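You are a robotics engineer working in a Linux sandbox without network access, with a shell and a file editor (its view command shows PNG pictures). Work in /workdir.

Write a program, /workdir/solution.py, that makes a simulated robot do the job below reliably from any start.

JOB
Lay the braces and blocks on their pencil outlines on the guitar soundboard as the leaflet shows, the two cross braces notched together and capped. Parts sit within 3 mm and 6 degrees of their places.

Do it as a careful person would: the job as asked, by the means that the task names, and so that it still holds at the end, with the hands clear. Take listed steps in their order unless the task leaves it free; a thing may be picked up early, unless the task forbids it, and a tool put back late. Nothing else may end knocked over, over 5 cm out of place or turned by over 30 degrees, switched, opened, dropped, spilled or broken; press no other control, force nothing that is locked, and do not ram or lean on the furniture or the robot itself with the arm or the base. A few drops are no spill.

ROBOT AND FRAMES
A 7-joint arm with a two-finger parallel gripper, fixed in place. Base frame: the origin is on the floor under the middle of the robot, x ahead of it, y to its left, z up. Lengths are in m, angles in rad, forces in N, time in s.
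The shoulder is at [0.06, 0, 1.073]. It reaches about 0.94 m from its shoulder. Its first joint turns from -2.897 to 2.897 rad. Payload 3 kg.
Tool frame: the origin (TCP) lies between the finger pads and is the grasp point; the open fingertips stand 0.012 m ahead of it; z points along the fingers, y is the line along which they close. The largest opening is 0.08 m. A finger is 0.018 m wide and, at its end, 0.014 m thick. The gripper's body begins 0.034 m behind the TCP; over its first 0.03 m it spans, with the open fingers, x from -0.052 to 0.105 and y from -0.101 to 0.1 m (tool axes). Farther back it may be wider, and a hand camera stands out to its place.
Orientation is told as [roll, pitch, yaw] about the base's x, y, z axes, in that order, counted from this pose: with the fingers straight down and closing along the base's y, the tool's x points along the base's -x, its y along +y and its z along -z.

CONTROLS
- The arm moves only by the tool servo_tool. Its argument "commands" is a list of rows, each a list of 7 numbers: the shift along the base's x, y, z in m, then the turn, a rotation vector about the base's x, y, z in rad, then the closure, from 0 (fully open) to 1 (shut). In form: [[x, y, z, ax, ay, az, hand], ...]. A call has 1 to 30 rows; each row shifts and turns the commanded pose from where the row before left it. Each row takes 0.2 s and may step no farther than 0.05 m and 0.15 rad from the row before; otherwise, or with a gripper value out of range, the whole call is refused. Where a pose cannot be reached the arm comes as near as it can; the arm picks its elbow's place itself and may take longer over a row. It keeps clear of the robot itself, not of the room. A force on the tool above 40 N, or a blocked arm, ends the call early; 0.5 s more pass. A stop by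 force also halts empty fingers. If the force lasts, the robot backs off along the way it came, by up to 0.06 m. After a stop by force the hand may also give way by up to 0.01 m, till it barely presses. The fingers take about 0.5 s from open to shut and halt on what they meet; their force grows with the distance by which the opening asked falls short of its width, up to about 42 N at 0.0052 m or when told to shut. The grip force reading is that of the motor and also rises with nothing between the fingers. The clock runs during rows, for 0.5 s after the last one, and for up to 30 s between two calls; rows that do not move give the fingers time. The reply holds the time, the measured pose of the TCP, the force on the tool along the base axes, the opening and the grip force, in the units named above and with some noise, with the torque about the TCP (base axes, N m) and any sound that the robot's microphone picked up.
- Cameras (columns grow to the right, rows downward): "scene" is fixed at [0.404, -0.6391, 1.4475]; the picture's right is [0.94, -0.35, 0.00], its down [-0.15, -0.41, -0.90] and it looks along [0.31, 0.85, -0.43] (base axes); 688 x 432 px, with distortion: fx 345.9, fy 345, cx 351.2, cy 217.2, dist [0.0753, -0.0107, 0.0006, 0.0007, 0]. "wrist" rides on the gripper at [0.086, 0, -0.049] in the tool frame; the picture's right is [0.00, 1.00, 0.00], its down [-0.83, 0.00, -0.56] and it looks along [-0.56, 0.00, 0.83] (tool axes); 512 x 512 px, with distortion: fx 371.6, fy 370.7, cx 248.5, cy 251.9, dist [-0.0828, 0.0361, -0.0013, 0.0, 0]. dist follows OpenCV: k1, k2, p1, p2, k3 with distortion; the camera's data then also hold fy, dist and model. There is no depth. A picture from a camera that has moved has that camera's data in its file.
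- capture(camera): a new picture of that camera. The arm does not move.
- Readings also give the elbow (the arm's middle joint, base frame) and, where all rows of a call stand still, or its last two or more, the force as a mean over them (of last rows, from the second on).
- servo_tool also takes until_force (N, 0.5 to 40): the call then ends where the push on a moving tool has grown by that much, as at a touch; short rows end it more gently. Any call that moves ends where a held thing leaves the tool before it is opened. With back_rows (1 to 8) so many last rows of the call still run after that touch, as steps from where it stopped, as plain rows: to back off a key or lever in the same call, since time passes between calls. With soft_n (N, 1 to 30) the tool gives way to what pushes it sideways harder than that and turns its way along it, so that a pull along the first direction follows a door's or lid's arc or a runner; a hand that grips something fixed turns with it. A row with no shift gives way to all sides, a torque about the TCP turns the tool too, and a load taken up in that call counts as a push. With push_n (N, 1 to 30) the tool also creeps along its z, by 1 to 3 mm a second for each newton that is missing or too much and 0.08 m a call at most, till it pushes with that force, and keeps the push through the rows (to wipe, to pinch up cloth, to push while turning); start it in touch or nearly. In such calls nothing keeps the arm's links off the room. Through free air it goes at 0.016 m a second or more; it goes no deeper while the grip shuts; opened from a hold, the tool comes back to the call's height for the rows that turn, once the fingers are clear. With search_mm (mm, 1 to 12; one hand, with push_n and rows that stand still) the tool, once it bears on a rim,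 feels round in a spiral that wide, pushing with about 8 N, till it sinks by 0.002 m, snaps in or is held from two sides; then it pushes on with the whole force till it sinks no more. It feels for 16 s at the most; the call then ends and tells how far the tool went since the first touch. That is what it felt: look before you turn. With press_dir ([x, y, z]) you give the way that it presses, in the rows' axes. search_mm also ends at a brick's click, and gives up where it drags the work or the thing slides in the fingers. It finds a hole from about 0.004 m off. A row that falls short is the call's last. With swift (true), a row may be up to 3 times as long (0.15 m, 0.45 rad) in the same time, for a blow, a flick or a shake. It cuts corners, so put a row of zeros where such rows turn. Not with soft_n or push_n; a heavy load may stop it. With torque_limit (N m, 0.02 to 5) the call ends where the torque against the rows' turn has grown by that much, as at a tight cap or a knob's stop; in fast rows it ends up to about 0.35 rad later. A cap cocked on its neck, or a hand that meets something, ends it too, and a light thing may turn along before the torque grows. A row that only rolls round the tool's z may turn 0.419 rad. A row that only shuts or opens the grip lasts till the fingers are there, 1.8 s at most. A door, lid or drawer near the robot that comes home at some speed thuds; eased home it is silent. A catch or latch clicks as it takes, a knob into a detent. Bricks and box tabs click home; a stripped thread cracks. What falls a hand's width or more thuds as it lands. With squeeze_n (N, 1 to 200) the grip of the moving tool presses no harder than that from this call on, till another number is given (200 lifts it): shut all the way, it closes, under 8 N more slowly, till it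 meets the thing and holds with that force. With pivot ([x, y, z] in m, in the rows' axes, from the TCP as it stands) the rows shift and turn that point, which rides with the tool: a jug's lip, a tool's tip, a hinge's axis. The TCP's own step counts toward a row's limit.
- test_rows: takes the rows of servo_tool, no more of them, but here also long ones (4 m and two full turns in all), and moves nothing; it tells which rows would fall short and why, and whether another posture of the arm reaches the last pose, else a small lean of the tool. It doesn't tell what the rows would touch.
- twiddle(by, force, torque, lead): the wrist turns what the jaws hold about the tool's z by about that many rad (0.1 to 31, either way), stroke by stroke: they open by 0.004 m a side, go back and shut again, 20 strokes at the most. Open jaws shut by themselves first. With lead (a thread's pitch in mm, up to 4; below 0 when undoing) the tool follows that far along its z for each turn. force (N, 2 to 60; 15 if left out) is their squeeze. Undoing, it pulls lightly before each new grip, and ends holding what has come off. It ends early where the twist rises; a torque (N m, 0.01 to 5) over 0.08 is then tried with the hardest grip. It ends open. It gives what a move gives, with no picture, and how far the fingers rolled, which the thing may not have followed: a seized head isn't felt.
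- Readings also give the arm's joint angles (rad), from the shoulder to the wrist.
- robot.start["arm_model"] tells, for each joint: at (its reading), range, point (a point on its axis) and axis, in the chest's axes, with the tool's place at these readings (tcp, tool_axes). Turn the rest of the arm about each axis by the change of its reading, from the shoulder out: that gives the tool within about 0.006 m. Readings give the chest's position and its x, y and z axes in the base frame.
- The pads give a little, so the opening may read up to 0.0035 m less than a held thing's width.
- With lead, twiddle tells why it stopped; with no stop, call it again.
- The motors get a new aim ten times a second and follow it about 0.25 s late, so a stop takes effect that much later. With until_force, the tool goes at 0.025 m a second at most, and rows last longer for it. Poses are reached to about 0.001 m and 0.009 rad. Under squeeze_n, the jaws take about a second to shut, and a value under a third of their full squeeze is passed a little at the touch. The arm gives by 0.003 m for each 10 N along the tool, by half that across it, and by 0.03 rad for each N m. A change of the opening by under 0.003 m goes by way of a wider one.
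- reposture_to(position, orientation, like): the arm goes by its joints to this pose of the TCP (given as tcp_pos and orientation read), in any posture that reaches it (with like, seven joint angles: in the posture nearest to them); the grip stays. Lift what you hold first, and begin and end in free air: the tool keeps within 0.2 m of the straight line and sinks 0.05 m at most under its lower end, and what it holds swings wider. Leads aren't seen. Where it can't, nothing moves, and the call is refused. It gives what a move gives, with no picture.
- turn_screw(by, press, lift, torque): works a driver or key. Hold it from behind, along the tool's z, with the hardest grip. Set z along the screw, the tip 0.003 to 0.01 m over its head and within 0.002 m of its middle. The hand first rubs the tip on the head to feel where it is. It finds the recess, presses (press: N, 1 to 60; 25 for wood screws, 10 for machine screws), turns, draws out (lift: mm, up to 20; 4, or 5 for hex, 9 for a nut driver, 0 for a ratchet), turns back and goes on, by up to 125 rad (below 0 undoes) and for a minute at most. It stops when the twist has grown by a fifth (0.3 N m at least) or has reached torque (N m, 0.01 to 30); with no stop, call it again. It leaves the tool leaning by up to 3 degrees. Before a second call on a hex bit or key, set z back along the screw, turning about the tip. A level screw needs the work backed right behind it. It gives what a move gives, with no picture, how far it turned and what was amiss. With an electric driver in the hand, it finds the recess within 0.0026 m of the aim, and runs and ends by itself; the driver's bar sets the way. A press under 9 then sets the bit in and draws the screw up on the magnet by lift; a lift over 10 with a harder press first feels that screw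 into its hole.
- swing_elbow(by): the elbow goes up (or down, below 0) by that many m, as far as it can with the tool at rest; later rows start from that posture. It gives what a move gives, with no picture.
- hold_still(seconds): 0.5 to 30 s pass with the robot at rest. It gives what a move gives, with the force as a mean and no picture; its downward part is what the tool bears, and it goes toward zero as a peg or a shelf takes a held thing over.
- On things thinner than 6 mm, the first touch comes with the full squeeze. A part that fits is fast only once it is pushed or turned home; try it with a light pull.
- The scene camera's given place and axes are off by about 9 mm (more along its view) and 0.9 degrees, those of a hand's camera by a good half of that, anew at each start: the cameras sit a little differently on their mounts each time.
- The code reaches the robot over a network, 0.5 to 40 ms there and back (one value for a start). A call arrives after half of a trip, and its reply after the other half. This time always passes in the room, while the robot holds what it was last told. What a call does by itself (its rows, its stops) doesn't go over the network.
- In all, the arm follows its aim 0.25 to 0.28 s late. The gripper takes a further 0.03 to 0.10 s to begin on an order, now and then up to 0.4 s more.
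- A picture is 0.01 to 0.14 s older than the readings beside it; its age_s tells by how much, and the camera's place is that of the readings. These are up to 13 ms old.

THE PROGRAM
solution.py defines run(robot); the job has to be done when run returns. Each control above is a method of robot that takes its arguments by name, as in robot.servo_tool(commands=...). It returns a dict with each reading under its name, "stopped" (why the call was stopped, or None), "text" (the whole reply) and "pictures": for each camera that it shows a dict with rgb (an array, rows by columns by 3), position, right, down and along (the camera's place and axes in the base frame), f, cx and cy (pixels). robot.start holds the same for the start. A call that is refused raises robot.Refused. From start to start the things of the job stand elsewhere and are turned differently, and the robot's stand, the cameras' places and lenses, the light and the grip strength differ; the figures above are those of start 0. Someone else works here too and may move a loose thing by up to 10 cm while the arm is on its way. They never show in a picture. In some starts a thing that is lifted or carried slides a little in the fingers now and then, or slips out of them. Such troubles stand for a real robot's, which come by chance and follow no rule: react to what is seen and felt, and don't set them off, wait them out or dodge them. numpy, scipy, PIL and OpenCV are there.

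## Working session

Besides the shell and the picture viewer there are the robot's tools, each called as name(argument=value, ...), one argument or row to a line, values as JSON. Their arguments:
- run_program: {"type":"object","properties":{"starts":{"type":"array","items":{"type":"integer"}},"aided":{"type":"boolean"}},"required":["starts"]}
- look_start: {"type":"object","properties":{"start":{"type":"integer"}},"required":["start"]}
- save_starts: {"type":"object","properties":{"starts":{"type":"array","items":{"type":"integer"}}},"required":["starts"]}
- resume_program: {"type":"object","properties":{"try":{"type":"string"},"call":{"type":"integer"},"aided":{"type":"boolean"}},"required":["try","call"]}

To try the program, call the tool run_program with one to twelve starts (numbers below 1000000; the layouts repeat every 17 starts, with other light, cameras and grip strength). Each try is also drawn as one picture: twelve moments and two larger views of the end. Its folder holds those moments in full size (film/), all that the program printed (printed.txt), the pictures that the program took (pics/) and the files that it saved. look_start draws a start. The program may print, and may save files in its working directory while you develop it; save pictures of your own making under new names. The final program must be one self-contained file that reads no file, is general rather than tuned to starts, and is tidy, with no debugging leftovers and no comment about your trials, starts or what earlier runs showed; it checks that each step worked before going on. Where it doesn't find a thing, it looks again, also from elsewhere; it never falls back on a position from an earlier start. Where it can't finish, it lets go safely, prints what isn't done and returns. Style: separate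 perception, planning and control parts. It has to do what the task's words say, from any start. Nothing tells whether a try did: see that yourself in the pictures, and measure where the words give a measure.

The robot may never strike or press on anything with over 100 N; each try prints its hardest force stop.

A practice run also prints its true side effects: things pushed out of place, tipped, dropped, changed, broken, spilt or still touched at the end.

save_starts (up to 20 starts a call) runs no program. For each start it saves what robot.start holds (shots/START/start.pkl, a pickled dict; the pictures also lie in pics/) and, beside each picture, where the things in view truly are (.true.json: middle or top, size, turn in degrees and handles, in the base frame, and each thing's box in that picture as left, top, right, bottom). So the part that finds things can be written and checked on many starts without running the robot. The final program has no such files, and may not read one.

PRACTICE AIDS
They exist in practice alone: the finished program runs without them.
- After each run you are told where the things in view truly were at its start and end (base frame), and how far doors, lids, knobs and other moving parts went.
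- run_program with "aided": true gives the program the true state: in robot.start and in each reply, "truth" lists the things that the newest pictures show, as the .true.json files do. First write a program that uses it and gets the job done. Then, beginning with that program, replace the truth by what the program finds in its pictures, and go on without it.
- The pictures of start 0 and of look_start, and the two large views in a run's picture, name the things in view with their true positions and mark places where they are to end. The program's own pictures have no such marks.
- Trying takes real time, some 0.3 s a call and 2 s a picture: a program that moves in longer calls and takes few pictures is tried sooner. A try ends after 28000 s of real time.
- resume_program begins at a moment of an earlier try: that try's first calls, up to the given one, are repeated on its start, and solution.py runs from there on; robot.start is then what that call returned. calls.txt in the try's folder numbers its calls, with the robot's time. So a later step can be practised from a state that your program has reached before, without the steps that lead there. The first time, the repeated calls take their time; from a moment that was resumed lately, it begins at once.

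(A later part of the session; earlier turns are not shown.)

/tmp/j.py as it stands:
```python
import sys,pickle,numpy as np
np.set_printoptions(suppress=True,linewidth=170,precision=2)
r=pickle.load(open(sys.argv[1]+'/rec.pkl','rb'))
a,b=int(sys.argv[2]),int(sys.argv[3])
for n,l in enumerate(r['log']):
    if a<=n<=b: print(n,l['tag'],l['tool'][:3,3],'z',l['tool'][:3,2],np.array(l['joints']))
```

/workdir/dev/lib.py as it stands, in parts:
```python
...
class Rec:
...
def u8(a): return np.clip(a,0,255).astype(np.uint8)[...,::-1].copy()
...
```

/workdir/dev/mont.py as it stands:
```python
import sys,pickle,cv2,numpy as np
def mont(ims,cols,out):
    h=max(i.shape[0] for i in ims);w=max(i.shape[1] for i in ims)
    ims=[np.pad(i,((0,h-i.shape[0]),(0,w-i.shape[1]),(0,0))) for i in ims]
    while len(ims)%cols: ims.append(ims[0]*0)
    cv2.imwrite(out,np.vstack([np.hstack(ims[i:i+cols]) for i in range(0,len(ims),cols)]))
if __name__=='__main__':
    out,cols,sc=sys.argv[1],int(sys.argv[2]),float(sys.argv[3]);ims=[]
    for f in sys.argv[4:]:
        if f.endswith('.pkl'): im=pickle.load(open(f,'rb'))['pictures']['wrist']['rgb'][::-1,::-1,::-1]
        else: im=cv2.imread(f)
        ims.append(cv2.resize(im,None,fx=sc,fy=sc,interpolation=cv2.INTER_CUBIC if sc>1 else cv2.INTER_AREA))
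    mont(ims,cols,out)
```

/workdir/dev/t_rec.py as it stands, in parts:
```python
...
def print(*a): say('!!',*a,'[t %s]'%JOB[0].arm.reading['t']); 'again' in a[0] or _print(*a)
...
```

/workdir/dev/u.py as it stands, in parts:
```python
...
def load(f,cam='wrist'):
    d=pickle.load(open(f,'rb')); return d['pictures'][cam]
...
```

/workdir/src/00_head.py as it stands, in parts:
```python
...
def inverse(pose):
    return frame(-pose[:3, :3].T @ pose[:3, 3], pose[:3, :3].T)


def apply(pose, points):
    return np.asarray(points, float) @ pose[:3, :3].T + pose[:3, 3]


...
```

```bash
cd /workdir && for s in 1 5; do echo "=== $s"; grep -n -v "feel" runs/013_start$s/log.txt | grep -E "tone|thick|no way" | cut -c1-150 | awk '!seen[substr($0,index($0,":"),60)]++' | head -24; done; echo; grep -n -B12 -A6 "STOP" runs/013_start3/log.txt | cut -c1-170
```

```text
=== 1
135:PLACE 8 thick upper bar
136:  examined thick upper bar [  57.4 -424.8   -4. ] yaw 179.9 tilt 0.0 fit 0.54 err [-0.1 -0.   0.4] 0 t 1131.8 pic 126
137:  take thick upper bar [-0.   0.  18.3] lean 0/0 open 0.022 cost 0.4 to [  0. 123.   0.]
141:    in hand hover thick upper bar [-0.2 -0.5  0.4] tilt 0 w 9.2
145:  examined thick upper bar [  0.2 122.5   8. ] yaw 179.9 tilt 0.0 fit 0.56 err [-0.6  0.3  0.4] 0 t 1188.7 pic 131
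146:PLACE 9 long tone bar
147:  examined long tone bar [-175.9 -147.1  -18. ] yaw 90.3 tilt 0.0 fit 0.53 err [-0.1 -0.   0.4] 0 t 1203.8 pic 134
148:Trying again: there is no way to hold the long tone bar.
150:  examined long tone bar [-175.7 -147.   -18. ] yaw 90.3 tilt 0.0 fit 0.55 err [0.1 0.  0.4] 0 t 1232.9 pic 137
153:  examined long tone bar [-175.8 -147.4  -18. ] yaw 90.3 tilt 0.0 fit 0.53 err [ 0.  -0.3  0.4] 0 t 1260.4 pic 140
156:  examined long tone bar [-175.9 -147.   -18. ] yaw 90.3 tilt 0.0 fit 0.57 err [-0.1  0.1  0.4] 0 t 1290.5 pic 143
159:  examined long tone bar [-175.9 -147.3  -18. ] yaw 90.3 tilt 0.0 fit 0.52 err [-0.1 -0.2  0.4] 0 t 1319.8 pic 146
162:  examined long tone bar [-175.8 -147.9  -18. ] yaw 90.3 tilt 0.0 fit 0.57 err [ 0.  -0.8  0.4] 0 t 1355.0 pic 149
174:  examined long tone bar [-175.8 -147.1  -18. ] yaw 90.3 tilt 0.0 fit 0.59 err [ 0.  -0.   0.4] 0 t 1482.0 pic 161
180:  examined long tone bar [-175.9 -147.2  -18. ] yaw 90.4 tilt 0.0 fit 0.56 err [-0.1 -0.1  0.4] 0 t 1534.3 pic 167
183:  examined long tone bar [-175.7 -147.2  -18. ] yaw 90.4 tilt 0.0 fit 0.58 err [ 0.1 -0.1  0.4] 0 t 1560.8 pic 170
186:  examined long tone bar [-175.7 -147.4  -18. ] yaw 90.3 tilt 0.0 fit 0.58 err [ 0.1 -0.3  0.4] 0 t 1586.9 pic 173
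188:PLACE 10 long tone bar
189:  examined long tone bar [-176.  -147.1  -18. ] yaw 90.3 tilt 0.0 fit 0.54 err [-0.2 -0.1  0.4] 0 t 1613.0 pic 176
192:  examined long tone bar [-176.  -147.2  -18. ] yaw 90.4 tilt 0.0 fit 0.52 err [-0.2 -0.2  0.4] 0 t 1643.3 pic 179
195:  examined long tone bar [-176.  -147.3  -18. ] yaw 90.3 tilt 0.0 fit 0.56 err [-0.2 -0.2  0.4] 0 t 1671.6 pic 182
198:  examined long tone bar [-176.  -147.2  -18. ] yaw 90.3 tilt 0.0 fit 0.54 err [-0.2 -0.2  0.4] 0 t 1700.1 pic 185
201:  examined long tone bar [-175.9 -146.9  -18. ] yaw 90.4 tilt 0.0 fit 0.59 err [-0.1  0.2  0.4] 0 t 1734.2 pic 188
204:  examined long tone bar [-175.8 -147.3  -18. ] yaw 90.3 tilt 0.0 fit 0.57 err [-0.  -0.2  0.4] 0 t 1769.5 pic 191
=== 5
102:PLACE 8 thick upper bar
103:  examined thick upper bar [ 111.1 -399.8   -4. ] yaw 159.9 tilt 0.0 fit 0.56 err [-0.1  0.   0.6] 0 t 760.9 pic 97
104:  take thick upper bar [-2.1  0.  19.8] lean 10/10 open 0.022 cost 1.5 to [  0. 123.   0.]
105:Trying again: the thick upper bar has been moved.
107:  examined thick upper bar [ 100.8 -405.5   -4. ] yaw 159.8 tilt 180.0 fit 0.36 err [ 39.5 -14.7   0.6] 0 t 785.5 pic 101
108:Trying again: there is no way to hold the thick upper bar.
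110:  examined thick upper bar [  92.4 -402.3   -4. ] yaw 159.8 tilt 180.0 fit 0.38 err [ 31.1 -11.5   0.6] 0 t 807.3 pic 104
113:  examined thick upper bar [  92.1 -402.4   -4. ] yaw 159.9 tilt 180.0 fit 0.43 err [ 30.8 -11.6   0.6] 0 t 830.1 pic 107
116:  examined thick upper bar [  90.1 -401.5   -4. ] yaw 159.8 tilt 180.0 fit 0.42 err [ 28.9 -10.8   0.6] 0 t 853.3 pic 110
122:  examined thick upper bar [  92.7 -402.5   -4. ] yaw 159.7 tilt 180.0 fit 0.37 err [ 31.5 -11.7   0.6] 0 t 900.7 pic 116
125:  examined thick upper bar [  88.1 -400.9   -4. ] yaw 159.9 tilt 180.0 fit 0.41 err [ 26.8 -10.1   0.6] 0 t 922.8 pic 119
128:  examined thick upper bar [  90.4 -401.6   -4. ] yaw 159.9 tilt 180.0 fit 0.37 err [ 29.2 -10.8   0.6] 0 t 948.8 pic 122
131:  examined thick upper bar [  87.1 -400.5   -4. ] yaw 159.8 tilt 180.0 fit 0.44 err [25.8 -9.7  0.6] 0 t 974.7 pic 125
134:  examined thick upper bar [  88.5 -401.2   -4. ] yaw 159.8 tilt 180.0 fit 0.41 err [ 27.3 -10.4   0.6] 0 t 1000.9 pic 128
137:  examined thick upper bar [  91.4 -402.    -4. ] yaw 159.8 tilt 180.0 fit 0.37 err [ 30.2 -11.2   0.6] 0 t 1027.1 pic 131
140:  examined thick upper bar [  92.  -402.3   -4. ] yaw 159.8 tilt 180.0 fit 0.42 err [ 30.7 -11.5   0.6] 0 t 1053.8 pic 134
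143:  examined thick upper bar [  93.  -402.7   -4. ] yaw 159.8 tilt 180.0 fit 0.42 err [ 31.7 -11.9   0.6] 0 t 1079.7 pic 137
145:PLACE 9 long tone bar
146:  examined long tone bar [ 208.1 -212.5  -18. ] yaw 83.8 tilt 0.0 fit 0.60 err [-0.1  0.2  0.6] 0 t 1114.7 pic 140
147:  take long tone bar [-70.    0.   13.7] lean 0/0 open 0.018 cost 5.0 to [  2. 413. -12.]
151:    in hand hover long tone bar [0.6 0.3 1.1] tilt 0 w 5.5
156:  examined long tone bar [  57.3 -340.8   -6. ] yaw 179.9 tilt 0.0 fit 0.66 err [0.1 0.  0.6] 0 t 1189.8 pic 145
157:  take long tone bar [-0.   0.  13.9] lean 0/0 open 0.018 cost 0.1 to [  11. -115.    0.]
161:    in hand hover long tone bar [-0.4 -0.2  0.5] tilt 0 w 5.2

368-   feel True [0.35 1.38 9.43] [-0.21  0.3  -0.04] [-0.6, -0.4, 1.4]
369-   feel True [0.45 0.07 8.63] [ 0.23 -0.01 -0.04] [0.4, 0.0, -0.3]
370-   feel True [-0.35  0.27  8.53] [-0.29 -0.1  -0.04] [1.1, 0.2, 0.1]
371-   feel True [0.97 0.37 9.23] [-0.09  0.29 -0.03] [-0.8, -0.4, -0.1]
372-   feel True [-0.23  0.07  2.43] [-0.   -0.11 -0.04] [-0.7, -0.9, 1.2]
373-PLACE 6 upper cross brace
374-  examined upper cross brace [-21.1 -19.1   7.5] yaw -138.2 tilt 0.0 fit 0.75 err [ 0.3 -0.7  0.4] 0 t 2694.8 pic 361
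375-PLACE 7 lap cap
376-  examined lap cap [  1.4 412.4  -9.5] yaw -180.0 tilt 0.0 fit 0.60 err [0.  0.2 0.4] 0 t 2713.9 pic 364
377-  take lap cap [-0.  0. 13.] lean 0/0 open 0.019 cost 0.3 to [-0. -0. 15.]
378-   feel False [ 0.17  0.15 -0.44] [-0.    0.   -0.16] [0.4, 0.2, -0.1]
379-   feel False [ 0.47 -0.25 -0.64] [-0.    0.   -0.16] [-1.0, -0.8, 0.5]
380:   STOP stopped in row 1: the force on the tool passed its limit at 40 N (the readings are from after the stop); the commanded pose is now the measured one 2724.6 [0.
381-  held w 6.0 f 20.1 [ 0.1 -0.  12.6]
382-    in hand hover rosewood lap cap [ 0.3 -0.   0.3] tilt 0 w 5.9
383-   feel False [ 0.08 -0.86  0.7 ] [-0.22 -0.13 -0.03] [-0.2, 0.5, -0.6]
384-   feel True [-0.12  0.44  6.  ] [ 0.1   0.29 -0.03] [-0.5, -0.3, 0.1]
385-PLACE 7 lap cap
386-  examined lap cap [-0.2  0.2 17.5] yaw 137.8 tilt 0.0 fit 0.64 err [ 0.6 -0.3  0.4] 0 t 2756.4 pic 369
```

```bash
cd /workdir && grep -n -v "feel" runs/013_start3/log.txt | cut -c1-140 | sed -n '36,150p'
```

```text
57:  examined soundhole strip [-52.5  89.4   3. ] yaw -90.0 tilt 0.0 fit 0.73 err [ 0.5  0.1 -0.1] 0 t 426.7 pic 65
58:PLACE 5 lower cross brace
59:  examined lower cross brace [ 19.9 425.8  -4.5] yaw -0.8 tilt 0.0 fit 0.66 err [-0.3 -0.3 -0.6] 0 t 450.2 pic 68
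60:  take lower cross brace [ 0.   0.  16.9] lean 0/0 open 0.019 cost 0.5 to [ 21. -19.   0.]
63:  held w 6.6 f 21.6 [-0.   0.  17.3]
64:    in hand hover lower cross brace [ 0.  -0.2  0.1] tilt 0 w 6.6
69:PLACE 5 lower cross brace
70:  examined lower cross brace [ 21.1 -18.9   7.5] yaw -42.1 tilt 0.0 fit 0.72 err [0.1 0.2 0.4] 0 t 508.8 pic 73
71:PLACE 6 upper cross brace
72:  examined upper cross brace [-32.2 482.1 -16.5] yaw 4.4 tilt 0.0 fit 0.67 err [ 0.  -0.2  0.4] 0 t 531.7 pic 76
73:  take upper cross brace [-0.   0.  16.9] lean 0/0 open 0.019 cost 0.4 to [-20. -19.   0.]
76:  held w 6.3 f 21.8 [-0.9 -0.  16.6]
77:    in hand hover upper cross brace [-0.4  0.5  0.4] tilt 0 w 6.3
79:PLACE 6 upper cross brace
80:  examined upper cross brace [-20.  -20.7   7.5] yaw -138.1 tilt 0.0 fit 0.82 err [ 0.2 -0.   0.4] 0 t 582.6 pic 81
81:PLACE 7 lap cap
82:  examined lap cap [-48.7 268.9  -1.5] yaw 180.0 tilt 0.0 fit 0.61 err [-0.3  0.1  0.4] 0 t 600.2 pic 84
83:  take lap cap [-0.  0. 13.] lean 0/0 open 0.019 cost 0.3 to [ 1. -2. 15.]
86:  held w 5.9 f 21.0 [-0.6  0.  12.7]
87:    in hand hover rosewood lap cap [-0.1  0.2 -0.5] tilt 0 w 5.9
90:PLACE 7 lap cap
91:  examined lap cap [ 0.7 -2.2 17.5] yaw 138.3 tilt 0.0 fit 0.70 err [-0.1 -0.4  0.4] 0 t 639.4 pic 89
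92:  take lap cap [-0.  0. 13.] lean 0/0 open 0.019 cost 0.3 to [ 1. -2. 15.]
95:  held w 6.1 f 21.5 [ 0.   0.  12.2]
96:    in hand hover rosewood lap cap [-0.1 -0.1 -0.3] tilt 1 w 6.1
102:PLACE 7 lap cap
103:  examined lap cap [ 0.9 -2.  17.5] yaw 138.0 tilt 0.0 fit 0.67 err [-0.2 -0.1  0.4] 0 t 684.7 pic 94
104:PLACE 8 thick upper bar
105:  examined thick upper bar [ 152.4 -435.4   -4. ] yaw -172.7 tilt 0.0 fit 0.67 err [-0.2  0.5 -0.1] 0 t 703.5 pic 97
106:  take thick upper bar [-0.   0.  18.3] lean 0/0 open 0.022 cost 0.4 to [  0. 123.   0.]
109:  held w 9.4 f 19.7 [ 0.2 -0.  17.2]
110:    in hand hover thick upper bar [-0.2  0.1 -0.5] tilt 0 w 9.4
113:PLACE 8 thick upper bar
114:  examined thick upper bar [ -0.  122.6   8. ] yaw 179.8 tilt 0.0 fit 0.54 err [ 0.3 -0.4 -0.1] 0 t 755.1 pic 102
115:PLACE 9 long tone bar
116:  examined long tone bar [  57.8 -340.8   -6. ] yaw 179.9 tilt 0.0 fit 0.63 err [ 0.  -0.2 -0.1] 0 t 773.0 pic 105
117:  take long tone bar [-2.1  0.  19. ] lean 10/10 open 0.018 cost 1.5 to [  11. -115.    0.]
120:  held w 5.3 f 22.5 [-1.7  0.  18.3]
121:    in hand hover long tone bar [ 0.3  0.2 -0.2] tilt 0 w 5.3
125:PLACE 9 long tone bar
126:  examined long tone bar [  11.7 -115.1    5.3] yaw 167.6 tilt 0.2 fit 0.78 err [ 0.2  0.4 -0.8] 0 t 824.0 pic 110
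127:PLACE 10 long tone bar
128:  examined long tone bar [ -65.6 -413.    -6. ] yaw 88.6 tilt 0.0 fit 0.57 err [ 0.5  0.6 -0.1] 0 t 838.5 pic 113
129:  examined neck block [   7.3 -415.8   16. ] yaw 53.9 tilt 0.0 fit 0.54 err [ 0.2 -0.  -0.1] 0 t 858.4 pic 116
130:  take neck block [ 0.  0. 45.] lean 0/0 open 0.040 cost 0.2 to [ 61. 412. -12.]
133:  held w 27.7 f 18.1 [ 0.8  0.  45. ]
134:    in hand hover neck block [0.2 0.5 0.4] tilt 0 w 27.7
140:PLACE 10 long tone bar
141:  examined long tone bar [ -65.6 -413.1   -6. ] yaw 88.6 tilt 0.0 fit 0.60 err [ 0.5  0.5 -0.1] 0 t 933.9 pic 121
142:  take long tone bar [-2.1  0.  19. ] lean 10/10 open 0.018 cost 1.6 to [ -17. -148.    0.]
145:  held w 5.3 f 23.1 [-0.6 -0.  18.6]
146:    in hand hover long tone bar [ 0.3  0.1 -1. ] tilt 0 w 5.3
149:PLACE 10 long tone bar
150:  examined long tone bar [ -16.8 -148.2    5.2] yaw 165.1 tilt 0.0 fit 0.76 err [ 0.3 -0.2 -0.9] 0 t 981.3 pic 126
151:PLACE 11 finger brace
152:  examined finger brace [ 122.7 -286.4   -7. ] yaw 179.9 tilt 0.0 fit 0.70 err [-0.2  0.2 -0.1] 0 t 1000.6 pic 129
153:  take finger brace [-0.   0.  13.5] lean 0/0 open 0.018 cost 0.0 to [ 98. -47.   0.]
156:  held w 5.6 f 23.1 [-0.5 -0.  13.2]
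157:    in hand hover finger brace [-0.  -0.  -0.7] tilt 0 w 5.6
161:PLACE 11 finger brace
162:  examined finger brace [ 97.8 -45.8   5. ] yaw -132.8 tilt 0.0 fit 0.55 err [-0.6  0.2 -0.1] 0 t 1050.2 pic 134
163:PLACE 12 finger brace
164:  examined finger brace [  42.8 -286.6   -7. ] yaw 179.8 tilt 0.0 fit 0.64 err [ 0.2 -0.3 -0.1] 0 t 1067.0 pic 137
165:  take finger brace [-0.   0.  13.5] lean 0/0 open 0.018 cost 0.0 to [ 67. -18.   0.]
168:  held w 5.0 f 23.1 [ 0.4  0.  14.3]
169:    in hand hover finger brace [-0.   0.5 -1.1] tilt 1 w 5.0
173:PLACE 12 finger brace
174:  examined finger brace [ 67.3 -18.5   5. ] yaw -132.5 tilt 0.0 fit 0.58 err [-0.4  0.1 -0.1] 0 t 1115.3 pic 142
175:PLACE 13 finger brace
176:  examined finger brace [ -37.1 -286.7   -7. ] yaw 179.9 tilt 0.0 fit 0.67 err [-0.3  0.3 -0.1] 0 t 1132.1 pic 145
177:  take finger brace [-2.1  0.  15. ] lean 10/10 open 0.018 cost 1.2 to [-67. -18.   0.]
180:  held w 5.4 f 23.3 [-1.2  0.  15.8]
181:    in hand hover finger brace [-0.4  0.1 -0.6] tilt 0 w 5.4
184:PLACE 13 finger brace
185:  examined finger brace [-66.4 -19.1   4.3] yaw 131.6 tilt 0.9 fit 0.76 err [ 0.1  0.4 -0.7] 0 t 1176.5 pic 150
186:PLACE 14 finger brace
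187:  examined finger brace [-117.  -287.1   -7. ] yaw 179.8 tilt 0.0 fit 0.66 err [-33.7  67.7 -23.1] 0 t 1195.9 pic 153
188:  take finger brace [-4.1  0.  20.8] lean 20/20 open 0.018 cost 2.8 to [-98. -46.   0.]
191:  held w 4.8 f 21.2 [-4.3  0.  21.7]
192:    in hand hover finger brace [-10.7  38.8  25. ] tilt 0 w 4.8
195:PLACE 14 finger brace
196:  examined finger brace [-98.2 -47.    5. ] yaw 132.1 tilt 0.0 fit 0.59 err [ -2.7 -41.8  -0.1] 0 t 1242.3 pic 158
197:PLACE 15 neck block
198:  examined neck block [ 61.4 411.   16. ] yaw -0.1 tilt 0.0 fit 0.51 err [-0.5  0.5 -0.1] 0 t 1267.7 pic 161
199:  take neck block [ 0.  0. 45.] lean 0/0 open 0.040 cost 0.2 to [  0. 174.   0.]
202:  held w 27.8 f 18.6 [ 0.4  0.  45.9]
203:    in hand hover neck block [-0.4 -0.  -0.4] tilt 0 w 27.8
206:PLACE 15 neck block
207:  examined neck block [  0.5 174.1  28. ] yaw -0.0 tilt 0.0 fit 0.43 err [-0.6  0.6 -0.1] 0 t 1315.2 pic 166
208:PLACE 16 tail block
209:  examined tail block [-140.9 -359.2   16. ] yaw -123.4 tilt 0.0 fit 0.44 err [ 0.1 -0.3 -0.1] 0 t 1328.9 pic 169
210:  take tail block [ 0.  0. 45.] lean 0/0 open 0.028 cost 0.1 to [  -0. -195.    0.]
213:  held w 15.6 f 18.6 [ 0.1  0.  45.2]
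214:    in hand hover tail block [ 0.1 -0.5  0.1] tilt 0 w 15.6
217:PLACE 16 tail block
218:  examined tail block [   0.7 -194.7   28. ] yaw -179.8 tilt 0.0 fit 0.45 err [ 0.6  0.2 -0.1] 0 t 1373.5 pic 174
219:review changed ['wide flat brace', 'lower cross brace', 'tail block']
220:PLACE 0 wide flat brace
221:  examined wide flat brace [ -0.3 146.4   2.5] yaw 179.9 tilt 0.0 fit 0.81 err [0.3 0.3 0.4] 0 t 1417.4 pic 183
222:PLACE 5 lower cross brace
223:  examined lower cross brace [ 21.8 -20.9   7.5] yaw -41.8 tilt 0.0 fit 0.79 err [-0.   0.3  0.4] 0 t 1435.1 pic 186
224:  examined lap cap [ 0.9 -2.  17.5] yaw 138.4 tilt 0.0 fit 0.68 err [-0.1 -0.   0.4] 0 t 1453.2 pic 189
225:  take lap cap [-0.  0. 13.] lean 0/0 open 0.019 cost 0.3 to [  2. 412. -12.]
228:  held w 6.0 f 22.1 [ 1.  -0.  13.2]
229:    in hand hover rosewood lap cap [ 0.4 -0.1  0.1] tilt 1 w 6.0
232:PLACE 5 lower cross brace
233:  examined lower cross brace [ 21.8 -21.1   7.5] yaw -41.8 tilt 0.0 fit 0.76 err [0.1 0.2 0.4] 0 t 1504.2 pic 194
234:  examined upper cross brace [-20.6 -21.3   7.5] yaw -138.0 tilt 0.0 fit 0.81 err [ 0.2 -0.9  0.4] 0 t 1523.1 pic 197
235:  take upper cross brace [-0.   0.  16.9] lean 0/0 open 0.019 cost 0.2 to [  34. -427.  -12.]
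238:  held w 6.6 f 22.1 [-0.3 -0.  18.1]
239:    in hand hover upper cross brace [-0.1  0.3 -0.3] tilt 0 w 6.8
245:PLACE 5 lower cross brace
246:  examined lower cross brace [ 21.1 -21.5   7.5] yaw -41.6 tilt 0.0 fit 0.78 err [-0.1 -0.7  0.4] 0 t 1583.6 pic 202
247:  take lower cross brace [ 0.   0.  16.9] lean 0/0 open 0.019 cost 0.5 to [ 21. -19.   0.]
250:  held w 6.8 f 21.0 [ 0.6 -0.  17.7]
```

```bash
cd /workdir && cat src/20_camera.py | sed -n 1,110p
```

```text
# ======================================================================================
# Perception: cameras, and where the soundboard lies
# ======================================================================================

class View:
    """One picture and the camera's pose; the hand camera's follows from the tool's pose."""

    def __init__(self, picture, tool=None, opening=None):
        self.rgb, self.tool, self.opening = picture["rgb"], tool, opening
        axes = np.array([picture["right"], picture["down"], picture["along"]]).T
        self.pose = frame(picture["position"], axes) if tool is None else tool @ CAMERA_SEAT
        self.focal = np.array([picture["f"], picture.get("fy", picture["f"])])
        self.centre = np.array([picture["cx"], picture["cy"]])
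        self.lens = np.array(picture.get("dist", np.zeros(5)), float)
        self.matrix = np.vstack([np.c_[np.diag(self.focal), self.centre], (0, 0, 1)])
        self.clear = np.ones(self.rgb.shape[:2], np.uint8)
        self.smooth, self.masks = cv2.GaussianBlur(np.float32(self.rgb), (0, 0), 0.6), {}
        if tool is not None:
            self.mask_fingers()

    def project(self, points, pose=None):
        """Pixels (column, row) of these points; what the lens can't see goes far outside."""
        pose = self.pose if pose is None else pose
        local = (np.asarray(points, float) - pose[:3, 3]) @ pose[:3, :3]
        depth = np.maximum(local[..., 2], 1e-3)
        x, y = local[..., 0] / depth, local[..., 1] / depth
        r2 = np.minimum(x * x + y * y, 2.0)
        k1, k2, p1, p2, k3 = self.lens
        radial = 1 + r2 * (k1 + r2 * (k2 + r2 * k3))
        near = r2 < 2.0
        return np.stack([x * radial + near * (2 * p1 * x * y + p2 * (r2 + 2 * x * x)),
                         y * radial + near * (p1 * (r2 + 2 * y * y) + 2 * p2 * x * y)],
                        axis=-1) * self.focal + self.centre

    def mask_fingers(self):
        for side in (1, -1):
            inner = self.opening / 2 - 0.0005
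            sections = ((0.013, 0, 0.0155), (-0.012, 0, 0.017), (-0.045, 0.002, 0.03))
            for pair in zip(sections, sections[1:]):
                corners = [(x, side * (inner + y), z) for z, *ys in pair for y in ys
                           for x in (-0.0115, 0.0115)]
                pixels = self.project(apply(self.tool, corners)).astype(np.float32)
                fill(self.clear, cv2.convexHull(pixels)[:, 0], 0)

    def shows(self, pixels):
        return sample(self.clear, pixels, cv2.INTER_NEAREST, cv2.BORDER_CONSTANT) > 0

    def brightness(self):
        return np.log(self.smooth.sum(axis=2) + 10)

    def sort_colours(self, reference):
        """Soft masks of the materials, by their colours beside that of the soundboard."""
        red, green, blue = np.moveaxis(np.log((self.smooth + 3) / (reference + 3), dtype=np.float32), 2, 0)
        redness, warmth = red - green, green - blue
        felt = ramp(redness, -0.25, -0.4) * ramp(warmth, -0.25, -0.15)
        pale = (np.abs(redness) < 0.05) & (np.abs(warmth) < 0.06) & (green > -0.7)
        backdrop = np.zeros_like(felt)
        for patch in hulls(opened(felt > 0.5, 3), 1500) + hulls(opened(pale, 9), 1500):
            fill(backdrop, patch, 1)
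        reddish = ramp(redness - np.minimum(0.7 * warmth + 0.13, 0.28), -0.01, 0.07) * ramp(redness, -0.02, 0.04)
        greyish = backdrop * ramp(redness, -0.38, -0.2) * ramp(warmth + 0.15 * redness, -0.06, -0.11)
        not_red, not_yellow = (1 - widened(opened(vivid & (green > -2.4), 2), 9)
                               for vivid in (redness > 0.68, warmth + 0.3 * green > 0.62))
        spruce = (ramp(warmth + 0.25 * np.minimum(green + 0.35, 0), 0.13, 0.23) * ramp(redness, -0.2, -0.05)
                  * ramp(redness - 0.2 * warmth, 0.24, 0.18) * ramp(green, -2.2, -1.8) * not_yellow)
        dark = (np.maximum(reddish, greyish) * not_red * ramp(green, -0.25, -0.4)
                * ramp(green, -2.8, -2.4) * ramp(warmth, -0.35, -0.28))
        fringe = widened(opened(dark > 0.7, 3), 7) * widened(felt, 7) * (1 - felt) * (1 - spruce) * (green < -0.8)
        self.masks = {"spruce": spruce, "dark": np.maximum(dark, fringe), "felt": felt,
                      "yellow": ramp(warmth, 0.25, 0.35) * ramp(redness, -0.1, 0),
                      "paper": ramp(green, -0.25, -0.1) * ramp(warmth, -0.06, -0.11)}


def widened(mask, cells):
    return cv2.dilate(mask, np.ones((cells, cells), np.uint8))


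def opened(mask, cells):
    kernel = cv2.getStructuringElement(cv2.MORPH_ELLIPSE, (cells, cells))
    return cv2.morphologyEx(mask.astype(np.uint8), cv2.MORPH_OPEN, kernel)


def hulls(mask, least_area):
    """The convex outlines (column, row) of a mask's patches, the largest first."""
    contours = cv2.findContours(mask.astype(np.uint8), cv2.RETR_EXTERNAL, cv2.CHAIN_APPROX_SIMPLE)[0]
    outlines = sorted(map(cv2.convexHull, contours), key=cv2.contourArea, reverse=True)
    return [outline[:, 0] for outline in outlines if cv2.contourArea(outline) > least_area]


def ramp(values, zero, one):
    return np.clip((values - zero) / (one - zero), 0, 1)


def sample(image, pixels, method=cv2.INTER_LINEAR, border=cv2.BORDER_REPLICATE):
    """The image's values at an array of (column, row) positions."""
    shape = pixels.shape[:-1]
    if not pixels.size:
        return np.zeros(shape + image.shape[2:], image.dtype)
    grid = np.clip(pixels, -1e4, 1e4).astype(np.float32).reshape(shape[0], -1, 2)
    return cv2.remap(image, grid, None, method, borderMode=border).reshape(shape + image.shape[2:])


class Grid:
    """Square cells over a patch of a horizontal frame; rows go with x and columns with y."""

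    def __init__(self, pose, x_range, y_range, cell):
        self.pose, self.cell = pose, cell
        self.origin = np.array([x_range[0], y_range[0]])
        self.shape = tuple(int(round((high - low) / cell)) + 1 for low, high in (x_range, y_range))
```

```bash
cd /workdir && for s in 0 1 2 3 5 6 7 8 9 11 13 15; do echo "== $s"; awk '/examined lower/{low=$0} /take upper.*\[-2[01]\. -[12]/{print low; p=1} p&&/in hand hover/{q=1;print;next} p&&q&&/feel/{print} p&&/examined upper/{print; p=0;q=0}' runs/013_start$s/log.txt | cut -c1-110 | sed 's/cross brace//; s/  */ /g' | head -18; done
```

```text
== 0
 examined lower [ 21. -18.3 7.5] yaw -42.1 tilt 0.0 fit 0.81 err [-0.3 0.2 0.5] 0 t 493.6 pi
 in hand hover upper [ 0.6 0.1 -0.5] tilt 0 w 6.2
 feel True [0.33 0.15 2.9 ] [-0.11 0.18 0.19] [0.4, 0.4, 1.1]
 examined upper [-20.7 -18.9 7.5] yaw -137.9 tilt 0.0 fit 0.73 err [-0.4 -0.6 0.5] 0 t 569.9 p
 examined lower [ 21. -18.3 7.5] yaw -42.1 tilt 0.0 fit 0.81 err [-0.3 0.2 0.5] 0 t 493.6 pi
 in hand hover upper [-1.1 -0.2 -0.2] tilt 0 w 6.5
 feel True [ 0.13 -0.29 9.4 ] [-0.28 0.13 0.19] [0.1, 0.3, -0.2]
 feel True [ 0.02 -0.1 9.4 ] [ 0.06 -0. 0.19] [0.1, 0.1, 0.1]
 feel True [-0.05 -0.18 8.5 ] [-0.22 0.13 0.13] [0.2, 0.9, -0.8]
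 feel True [-0.2 -0.2 9.4] [-0.22 0.13 -0.38] [-0.4, -0.1, -1.1]
 feel True [ 0.15 -0.02 9.1 ] [-0.22 0.13 0.13] [-0.6, 0.3, -0.2]
 feel True [0.27 0.6 8.7 ] [ 0.28 -0.13 0.08] [0.5, -0.4, 0.9]
 feel True [ 0.47 -0.1 9. ] [ 0.04 -0.29 -0.26] [-0.1, 0.1, 1.0]
 feel True [-0.41 0.6 9.6 ] [0.18 0.11 0.19] [0.2, -0.6, 0.0]
 feel True [ 0.19 -0.2 9.3 ] [-0.24 -0.1 -0.21] [0.3, 0.5, 1.0]
 feel True [-0.16 0.04 8.4 ] [-0.1 0.29 0.19] [0.5, -0.4, 0.2]
 feel True [0.17 0.3 8.7 ] [ 0.26 -0.42 -0.32] [0.3, 0.4, 0.6]
 feel True [-0.32 -0.2 2.4 ] [0.01 0.23 0.19] [-0.9, -0.8, 1.9]
== 1
 examined lower [ 21.4 -19.2 7.5] yaw -42.0 tilt 0.0 fit 0.64 err [ 0.4 -0.4 0.9] 0 t 975.8 pi
 in hand hover upper [-0.4 -0.1 0.1] tilt 1 w 6.3
 feel True [0.12 0.12 8.4 ] [-0.28 0.14 -0.05] [-0.8, 0.1, 0.0]
 feel True [0.07 0.15 2.7 ] [ 0.16 -0.01 -0.05] [-0.4, 0.0, -0.1]
 examined upper [-20.8 -19.5 7.5] yaw -138.1 tilt 0.0 fit 0.80 err [-0.8 -0.6 0.9] 0 t 1050.1 
== 2
 examined lower [ 20.7 -18.6 7.5] yaw -42.2 tilt 0.0 fit 0.70 err [0.4 0.2 0.8] 0 t 505.1 pic 7
 examined upper [-21. 374.3 -4.5] yaw -176.9 tilt 0.0 fit 0.68 err [-0.5 -0.1 0.8] 0 t 638.7 p
 examined lower [ 20.7 -18.6 7.5] yaw -42.2 tilt 0.0 fit 0.70 err [0.4 0.2 0.8] 0 t 505.1 pic 7
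 examined upper [-20.2 349.9 -4.5] yaw -174.7 tilt 0.0 fit 0.60 err [ 0.3 -0.7 0.8] 0 t 706.1 p
 examined lower [ 20.7 -18.6 7.5] yaw -42.2 tilt 0.0 fit 0.70 err [0.4 0.2 0.8] 0 t 505.1 pic 7
 in hand hover upper [-1. 0.3 0.6] tilt 0 w 6.6
 feel True [0.27 0.29 9.3 ] [ 0.11 -0.12 -0.11] [-0.3, -0.1, 0.5]
 feel True [0.17 0.29 2.5 ] [-0.27 0.24 0.4 ] [0.0, -0.5, 0.5]
 examined upper [-20.5 -18.3 6.4] yaw -137.7 tilt 0.2 fit 0.77 err [ 0.1 -0.7 -0.2] 0 t 762.2 p
== 3
 examined lower [ 21.1 -18.9 7.5] yaw -42.1 tilt 0.0 fit 0.72 err [0.1 0.2 0.4] 0 t 508.8 pic 7
 in hand hover upper [-0.4 0.5 0.4] tilt 0 w 6.3
 feel True [ 1.37 -1.05 3.9 ] [ 0.11 -0.01 0.08] [-0.1, -0.8, 1.1]
 examined upper [-20. -20.7 7.5] yaw -138.1 tilt 0.0 fit 0.82 err [ 0.2 -0. 0.4] 0 t 582.6 p
 examined lower [-20. -19.9 10.3] yaw -134.6 tilt 4.6 fit 0.72 err [-0.3 0.6 -0.8] 6 t 2450.1 
 in hand hover upper [-0. 0.5 -0.9] tilt 0 w 6.8
 feel True [0.35 1.38 9.43] [-0.21 0.3 -0.04] [-0.6, -0.4, 1.4]
 feel True [0.45 0.07 8.63] [ 0.23 -0.01 -0.04] [0.4, 0.0, -0.3]
 feel True [-0.35 0.27 8.53] [-0.29 -0.1 -0.04] [1.1, 0.2, 0.1]
 feel True [0.97 0.37 9.23] [-0.09 0.29 -0.03] [-0.8, -0.4, -0.1]
 feel True [-0.23 0.07 2.43] [-0. -0.11 -0.04] [-0.7, -0.9, 1.2]
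 examined upper [-21.1 -19.1 7.5] yaw -138.2 tilt 0.0 fit 0.75 err [ 0.3 -0.7 0.4] 0 t 2694.8 
== 5
 examined lower [ 21.1 -18.7 7.5] yaw -42.1 tilt 0.0 fit 0.82 err [0.1 0.1 1.1] 0 t 535.9 pic 7
 in hand hover upper [-0.2 -0.2 0.4] tilt 0 w 6.0
 feel True [ 0.62 -0.29 2.3 ] [-0.04 -0.04 0.04] [-0.4, 0.0, 0.0]
 examined upper [-19.9 -18.8 7.5] yaw -138.0 tilt 0.0 fit 0.69 err [0.1 0.1 1.1] 0 t 619.6 pic 
== 6
 examined lower [ 20.4 -18.6 7.5] yaw -41.9 tilt 0.0 fit 0.70 err [0.4 0.4 0.7] 0 t 639.3 pic 7
 in hand hover upper [-0.9 0. -0.4] tilt 0 w 6.6
 feel True [0.88 0.67 8.7 ] [ 0.15 -0.17 0.06] [-0.9, -0.5, 1.2]
 feel True [ 0.31 -0.56 8.4 ] [ 0.23 -0.26 0.06] [-0.4, 1.3, 1.2]
 feel True [0.33 0.57 8.2 ] [0.01 0.24 0.03] [0.6, 0.1, 1.3]
 feel True [-0.79 -0.26 2.2 ] [-0.09 -0.16 0.09] [0.5, -0.4, -0.7]
 examined upper [-21.7 -18.7 7.5] yaw -138.0 tilt 0.0 fit 0.78 err [0.2 0.4 0.7] 0 t 740.8 pic 
== 7
 examined lower [ 20.2 -19.3 7.5] yaw -42.2 tilt 0.0 fit 0.78 err [0.3 0.2 0.8] 0 t 492.7 pic 7
 in hand hover upper [-1. 0.1 0.5] tilt 0 w 6.5
 feel True [-0.4 0.06 8.4 ] [ 0.12 0.11 -0.3 ] [-0.4, 0.0, -0.2]
 feel True [-0. 0.05 8.6 ] [0.18 0.11 0.21] [-0.5, -0.1, -0.1]
 feel True [-0.18 -0.13 2.4 ] [-0.06 -0.11 0.21] [-0.5, 0.3, 0.9]
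 examined upper [-22. -19. 7.5] yaw -137.9 tilt 0.0 fit 0.65 err [ 0.3 -0.3 0.8] 0 t 576.6 p
== 8
 examined lower [ 20.4 -19.2 7.5] yaw -42.4 tilt 0.0 fit 0.72 err [ 0.4 -0.4 0.5] 0 t 567.0 pi
 in hand hover upper [0.3 0.2 0.2] tilt 0 w 6.4
 feel True [-0.37 0.17 2.43] [-0.01 -0.16 -0.26] [-0.3, -0.2, -0.9]
 examined upper [-21.5 -19.1 7.5] yaw -138.4 tilt 0.0 fit 0.70 err [-0.5 -0.3 0.5] 0 t 646.2 p
== 9
 examined lower [ 20.7 -18.7 7.5] yaw -42.3 tilt 0.0 fit 0.66 err [-0. 0.5 0.9] 0 t 533.1 pi
 in hand hover upper [-0.5 -0.3 0.8] tilt 0 w 6.4
 feel True [0.57 0.28 9.2 ] [ 0.05 -0.12 0.03] [0.8, -0.4, 0.4]
 feel True [0.15 0.19 9.5 ] [-0.28 0.19 0.03] [0.2, 0.0, -0.3]
 feel True [ 0.15 -0.1 8.2 ] [ 0.29 0.16 -0.03] [-1.5, 0.8, -0.2]
 feel True [-0.02 0.66 9.1 ] [-0.25 -0.27 0.03] [0.1, 0.2, -0.4]
 feel True [-1.01 -0.24 2.6 ] [-0.18 -0.1 -0.09] [1.1, 0.3, 0.2]
 examined upper [-21. -18.5 7.5] yaw -138.4 tilt 0.0 fit 0.64 err [ 0.4 -0.9 0.9] 0 t 624.5 p
== 11
 examined lower [ 21.4 -18.6 7.5] yaw -41.9 tilt 0.0 fit 0.74 err [-0.4 0. 0.3] 0 t 504.1 pi
 in hand hover upper [ 0.3 -0.2 -0.7] tilt 0 w 6.2
 feel True [0.51 0.78 8.3 ] [-0.12 -0.17 0.2 ] [0.2, -0.7, -0.7]
 feel True [-0.19 0.16 2.5 ] [0.13 0.22 0.14] [-0.1, 0.5, 0.4]
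 examined upper [-20.2 -18.6 7.5] yaw -138.0 tilt 0.0 fit 0.72 err [ 0.1 -0.3 0.3] 0 t 585.6 p
== 13
 examined lower [ 21.7 -18.8 7.5] yaw -42.0 tilt 0.0 fit 0.63 err [-0.2 0. 0.8] 0 t 519.4 pi
 in hand hover upper [-0.6 -0. 0.9] tilt 0 w 6.6
 feel True [ 1.5 -0.22 9.6 ] [ 0.11 -0.12 0.25] [0.1, -0.3, 0.0]
 feel True [-1.08 -0.92 9.6 ] [-0.28 0.13 -0.33] [-0.5, 0.0, 0.2]
 feel True [-0.08 -0.42 9. ] [ 0.11 -0.12 -0.38] [-0.2, 0.1, -0.5]
 feel True [1.02 0.67 9. ] [0.3 0.27 0.13] [0.1, 0.3, -0.4]
 feel True [-1.28 0.17 8.8 ] [-0.06 0. -0.15] [-0.7, -0.4, -0.2]
 feel True [-0.28 -0.03 9.4 ] [-0.12 0.01 -0.15] [0.1, 0.3, 0.1]
 feel True [-0.08 -0.04 9.4 ] [ 0.11 -0.12 0.19] [-0.3, 1.3, 0.4]
 feel True [ 0.62 -0.29 9.1 ] [-0.23 0.01 -0.04] [0.2, -0.2, -0.6]
 feel True [-0.48 0.01 2.9 ] [0.13 0.22 0.07] [-0.6, -0.2, -0.3]
 examined upper [-20.5 -18.9 7.5] yaw -138.1 tilt 0.0 fit 0.65 err [ 0. -0.8 0.8] 0 t 626.5 p
== 15
 examined lower [ 20.5 -18.7 7.5] yaw -42.1 tilt 0.0 fit 0.69 err [0.3 0. 0.7] 0 t 490.9 pic 7
 in hand hover upper [-0.8 -0.1 -0.2] tilt 0 w 6.7
 feel True [0.2 0.06 8.9 ] [ 0.11 -0.01 -0.09] [0.1, -0.2, -1.2]
 feel True [ 0.29 -0.33 9.1 ] [-0.23 0.01 0.2 ] [-0.4, 0.6, 0.4]
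 feel True [-0.11 0.47 9.1 ] [-0.17 0.01 0.2 ] [-0.8, -0.6, -0.1]
 feel True [ 0.19 -0.63 9.1 ] [ 0.18 0.16 -0.32] [0.3, -0.1, -0.6]
 feel True [0.29 0.08 9.1 ] [ 0.24 0.16 -0.26] [-0.2, 0.3, -0.5]
 feel True [-0.11 -0.07 9.6 ] [-0.41 -0.09 0.25] [-0.3, 0.4, 0.0]
 feel True [ 0.09 -0.51 8.4 ] [ 0.18 0.22 -0.32] [0.0, 0.0, -0.2]
 feel True [-0.04 0.15 9.1 ] [ 0.1 -0.18 0.2 ] [-0.1, 0.0, -0.8]
 feel True [-0.51 -0.21 8.5 ] [-0.41 -0.09 -0.32] [0.1, -0.5, 0.2]
 feel True [0.39 0.29 8.3 ] [ 0.1 -0.23 0.2 ] [0.4, -0.6, 0.0]
 feel True [ 0.09 -0.39 9.4 ] [ 0.19 0.28 -0.32] [0.0, -0.2, -1.0]
 feel True [ 0.09 -0.41 2.7 ] [-0.18 -0.22 0.02] [0.3, 0.1, 0.6]
 examined upper [-21.5 -18.3 7.5] yaw -138.2 tilt 0.0 fit 0.68 err [ 0.3 -0.3 0.7] 0 t 592.9 p
```

```bash
cd /workdir && cat > /tmp/j2.py <<'E'
import sys,pickle,numpy as np
np.set_printoptions(suppress=True,linewidth=170,precision=2)
for s in (0,2,3,5,7,8,9,11,13,15):
    r=pickle.load(open(f'runs/013_start{s}/rec.pkl','rb'))
    J=np.array([l['joints'] for l in r['log']])
    bad=np.nonzero(np.abs(J[:,2])>1.0)[0]
    print(s,len(J),'j3 max %.2f'%np.abs(J[:,2]).max(),'n>1:',len(bad),bad[:6])
    if len(bad):
        for n in range(bad[0]-2,min(bad[0]+3,len(J))):
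            l=r['log'][n]; print('    ',n,l['tag'],l['tool'][:3,3],'z',l['tool'][:3,2],J[n])
E
python3 /tmp/j2.py; grep -n -B3 -A1 "fell short" runs/013_start9/log.txt | cut -c1-150 | head -30
```

```text
0 263 j3 max 1.08 n>1: 11 [219 221 223 225 227 229]
     217 near213 [0.24 0.51 0.96] z [ 0.01  0.01 -1.  ] [ 1.23  0.12  0.    2.23 -0.01  0.79  0.74]
     218 close218 [0.34 0.08 0.84] z [ 0.01 -0.22 -0.98] [ 0.79 -0.17 -0.55  2.96 -0.7   0.48 -2.13]
     219 close218 [0.34 0.06 0.85] z [-0.    0.01 -1.  ] [ 0.99 -0.33 -1.06  3.03 -0.79  0.39 -1.04]
     220 close220 [0.34 0.08 0.84] z [ 0.01 -0.22 -0.97] [ 0.69 -0.16 -0.42  2.97 -0.68  0.47 -2.15]
     221 close220 [0.34 0.06 0.84] z [-0.    0.01 -1.  ] [ 1.01 -0.33 -1.08  3.03 -0.82  0.39 -1.02]
2 234 j3 max 0.78 n>1: 0 []
3 387 j3 max 0.79 n>1: 0 []
5 222 j3 max 2.83 n>1: 9 [ 93 196 197 198 199 200]
     91 close91 [ 0.43 -0.07  0.87] z [-0.    0.01 -1.  ] [-0.75 -0.09  0.59  2.79  0.13  0.43 -1.45]
     92 close91 [ 0.43 -0.06  0.87] z [ 0.01 -0.01 -1.  ] [-0.92 -0.12  0.81  2.81  0.21  0.41  0.12]
     93 close91 [ 0.44 -0.06  0.87] z [ 0. -0. -1.] [-1.23 -0.13  1.14  2.78  0.28  0.43  1.64]
     94 close94 [ 0.55 -0.48  0.86] z [-0.01  0.01 -1.  ] [-0.87  0.67  0.1   1.67 -0.09  0.83 -2.28]
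     95 close94 [ 0.53 -0.46  0.86] z [ 0.01  0.   -1.  ] [-0.61  0.6  -0.18  1.79  0.16  0.76 -0.84]
7 225 j3 max 0.74 n>1: 0 []
8 181 j3 max 0.70 n>1: 0 []
9 219 j3 max 0.92 n>1: 0 []
11 218 j3 max 0.70 n>1: 0 []
13 197 j3 max 0.74 n>1: 0 []
15 209 j3 max 0.68 n>1: 0 []
92-Trying again: the arm was stopped: stopped in row 8: the held thing left the tool; the commanded pose is now the measured one.
93-PLACE 7 lap cap
94-  poor fit 0.04 pic 93
95:Trying again: the arm fell short.
96-PLACE 7 lap cap
97:Trying again: the arm fell short.
98-PLACE 7 lap cap
99:Trying again: the arm fell short.
100-PLACE 7 lap cap
101:Trying again: the arm fell short.
102-PLACE 7 lap cap
103:Trying again: the arm fell short.
104-PLACE 7 lap cap
105:Trying again: the arm fell short.
106-PLACE 7 lap cap
107:Trying again: the arm fell short.
108-PLACE 7 lap cap
109:Trying again: the arm fell short.
110-PLACE 7 lap cap
111:Trying again: the arm fell short.
112-PLACE 7 lap cap
113:Trying again: the arm fell short.
114-PLACE 7 lap cap
115:Trying again: the arm fell short.
116-PLACE 7 lap cap
117:Trying again: the arm fell short.
118-PLACE 7 lap cap
119:Trying again: the arm fell short.
120-PLACE 8 thick upper bar
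121:Trying again: the arm fell short.
```

```bash
cd /workdir && sed -n '80,96p' runs/013_start9/log.txt | cut -c1-170; python3 /tmp/j.py runs/013_start9 86 97; grep -n "PLACE" runs/013_start9/log.txt | awk '{print $2}' | uniq -c | tr '\n' ' '; python3 /tmp/j.py runs/013_start5 192 204; cat runs/013_start9/printed.txt | tail -5
```

```text
   feel True [-0.02  0.66  9.1 ] [-0.25 -0.27  0.03] [0.1, 0.2, -0.4]
   feel True [-1.01 -0.24  2.6 ] [-0.18 -0.1  -0.09] [1.1, 0.3, 0.2]
PLACE 6 upper cross brace
  examined upper cross brace [-21.  -18.5   7.5] yaw -138.4 tilt 0.0 fit 0.64 err [ 0.4 -0.9  0.9] 0 t 624.5 pic 81
PLACE 7 lap cap
  examined lap cap [-55.9 264.7  -1.5] yaw -179.9 tilt 0.0 fit 0.55 err [-0.2  0.2  0.9] 0 t 642.9 pic 84
  take lap cap [-0.  0. 13.] lean 0/0 open 0.019 cost 0.3 to [-0.  0. 15.]
   feel False [ 1.08 -0.23  0.59] [-0.    0.    0.02] [-0.2, 0.4, 0.1]
   feel False [-1.52 -0.23 -0.81] [-0.    0.    0.02] [-0.1, 0.7, -0.9]
  held w 6.1 f 19.4 [-1.2 -0.  12.2]
   STOP stopped in row 8: the held thing left the tool; the commanded pose is now the measured one 660.1 [3.3, -0.9, -0.5]
search_near ['lap cap [-303.3  264.5    1.7] yaw 140.1 tilt 90.0']
Trying again: the arm was stopped: stopped in row 8: the held thing left the tool; the commanded pose is now the measured one.
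PLACE 7 lap cap
  poor fit 0.04 pic 93
Trying again: the arm fell short.
PLACE 7 lap cap
86 near85 [0.41 0.45 0.96] z [-0.01 -0.   -1.  ] [ 0.76  0.19  0.15  2.13 -0.03  0.83 -1.96]
87 near85 [0.37 0.54 0.96] z [ 0.   -0.01 -1.  ] [ 0.77  0.35  0.31  1.91 -0.14  0.91 -3.04]
88 near85 [0.23 0.51 0.95] z [ 0.39  0.18 -0.91] [ 0.91  0.07  0.36  2.38 -0.76  0.51 -2.93]
89 near85 [0.25 0.43 0.96] z [ 0.01  0.01 -1.  ] [ 0.91 -0.07  0.26  2.46  0.02  0.74  0.74]
90 close90 [0.02 0.37 0.85] z [-0.    0.01 -1.  ] [ 1.22 -0.03  0.46  2.82  0.05  0.34 -0.35]
91 close90 [0.01 0.38 0.85] z [ 0.01  0.   -1.  ] [ 1.16 -0.02  0.54  2.79 -0.01  0.36  1.32]
92 close90 [0.04 0.41 0.84] z [-0.31 -0.29 -0.91] [1.16 0.2  0.36 2.48 0.31 0.82 1.78]
93 near93 [0.08 0.32 0.96] z [-0.    0.01 -1.  ] [ 1.54 -0.57 -0.03  2.93 -0.01  0.77 -0.79]
94 near93 [0.1  0.41 0.96] z [-0.01 -0.01 -1.  ] [ 1.73 -0.24 -0.26  2.65 -0.08  0.74 -1.97]
95 near93 [0.01 0.46 0.96] z [ 0.   -0.01 -1.  ] [ 1.9  -0.08 -0.22  2.47 -0.03  0.76 -3.11]
96 near93 [-0.08  0.36  0.95] z [ 0.21  0.37 -0.91] [ 1.98 -0.35 -0.    2.85 -0.78  0.51 -2.82]
97 close97 [0.75 0.17 0.86] z [-0.01  0.01 -1.  ] [ 0.29  0.75 -0.07  1.51  0.07  0.89 -2.49]
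      2 0       2 1       2 2       2 3       2 4       2 5       2 6      14 7      14 8       2 9       4 10       3 11       2 12       3 13       3 14       2 15       2 16       1 11       1 5 192 close192 [ 0.33 -0.12  0.86] z [ 0.    0.01 -1.  ] [ 0.09 -0.3  -0.66  3.03 -0.46  0.4  -1.18]
193 close192 [ 0.33 -0.11  0.86] z [ 0.01 -0.   -1.  ] [ 0.31 -0.38 -0.92  3.03 -0.75  0.45  0.65]
194 close192 [ 0.36 -0.11  0.86] z [-0.21  0.07 -0.98] [ 0.34 -0.15 -0.72  2.83 -0.19  0.65  1.56]
195 take195 [ 0.34 -0.11  0.84] z [ 0.02  0.04 -1.  ] [ 0.38 -0.21 -0.95  3.02 -0.49  0.28  0.76]
196 take195 [ 0.34 -0.11  0.81] z [-0. -0. -1.] [ 1.61 -0.04 -2.08  3.01 -0.33  0.12  0.7 ]
197 close197 [ 0.33 -0.12  0.86] z [ 0.01  0.01 -1.  ] [ 2.15  0.32 -2.38  3.02  0.59  0.42 -1.87]
198 close197 [ 0.33 -0.1   0.86] z [ 0.01 -0.   -1.  ] [ 2.04  0.42 -2.15  3.03  0.82  0.48 -0.36]
199 close197 [ 0.36 -0.11  0.86] z [-0.21  0.07 -0.97] [ 2.01  0.18 -2.3   2.83  0.22  0.67  1.26]
200 close200 [ 0.27 -0.44  0.91] z [ 0.01 -0.   -1.  ] [ 1.37 -0.1  -2.5   2.44 -0.09  0.61 -1.15]
201 close200 [ 0.3  -0.4   0.91] z [ 0.   -0.01 -1.  ] [ 1.38 -0.04 -2.4   2.52 -0.06  0.58  0.55]
202 close200 [ 0.35 -0.45  0.91] z [-0.06  0.21 -0.98] [ 1.81 -0.29 -2.83  2.1  -0.04  0.97  1.75]
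203 take203 [ 0.31 -0.44  0.86] z [-0. -0. -1.] [ 1.59 -0.27 -2.68  2.4  -0.25  0.51  0.94]
204 take203 [0.43 0.11 0.84] z [ 0.  0. -1.] [ 1.01  0.09 -0.68  2.75  0.18  0.33  0.17]
Trying again: the arm fell short. [t 792.3]
Trying again: the arm fell short. [t 794.5]
Trying again: the arm fell short. [t 796.6]
Not laid: lap cap, thick upper bar [t 1873.9]
tries [2, 2, 2, 2, 2, 3, 2, 14, 14, 2, 4, 4, 2, 3, 3, 2, 2] pics 219
```

```bash
cd /workdir && cat > /tmp/a.py <<'E'
import sys; sys.path.insert(0,'/workdir/dev')
from lib import *
R=Rec('runs/013_start9')
for n in range(84,98):
    l=R.log[n]
    for t in l['truth'] or []:
        if 'cap' in t['name']: print(n,l['tag'],(apply(inverse(R.board),t['centre'])*1e3).round(0),t['tilt'],t['yaw'])
ims=[u8(R.log[n]['pic']['rgb']) for n in (84,85,86,87,88,89)]
cv2.imwrite('/tmp/z.png',np.vstack([np.hstack(ims[:3]),np.hstack(ims[3:])]))
print(R.board)
E
python3 /tmp/a.py
```

```text
84 take84 [-56. 264.  -2.] 0 45.0
85 near85 [-61. 224. -22.] 180 42.0
86 near85 [-61. 224. -22.] 180 42.0
87 near85 [-61. 224. -22.] 180 42.0
88 near85 [-61. 224. -22.] 180 42.0
89 near85 [-61. 224. -22.] 180 42.0
90 close90 [-61. 224. -22.] 180 42.0
91 close90 [-61. 224. -22.] 180 42.0
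92 close90 [-61. 224. -22.] 180 42.0
93 near93 [-61. 224. -22.] 180 42.0
94 near93 [-61. 224. -22.] 180 42.0
95 near93 [-61. 224. -22.] 180 42.0
96 near93 [-61. 224. -22.] 180 42.0
97 close97 [-61. 224. -22.] 180 42.0
[[ 0.708 -0.706  0.     0.422]
 [ 0.706  0.708  0.     0.405]
 [ 0.     0.     1.     0.764]
 [ 0.     0.     0.     1.   ]]
```

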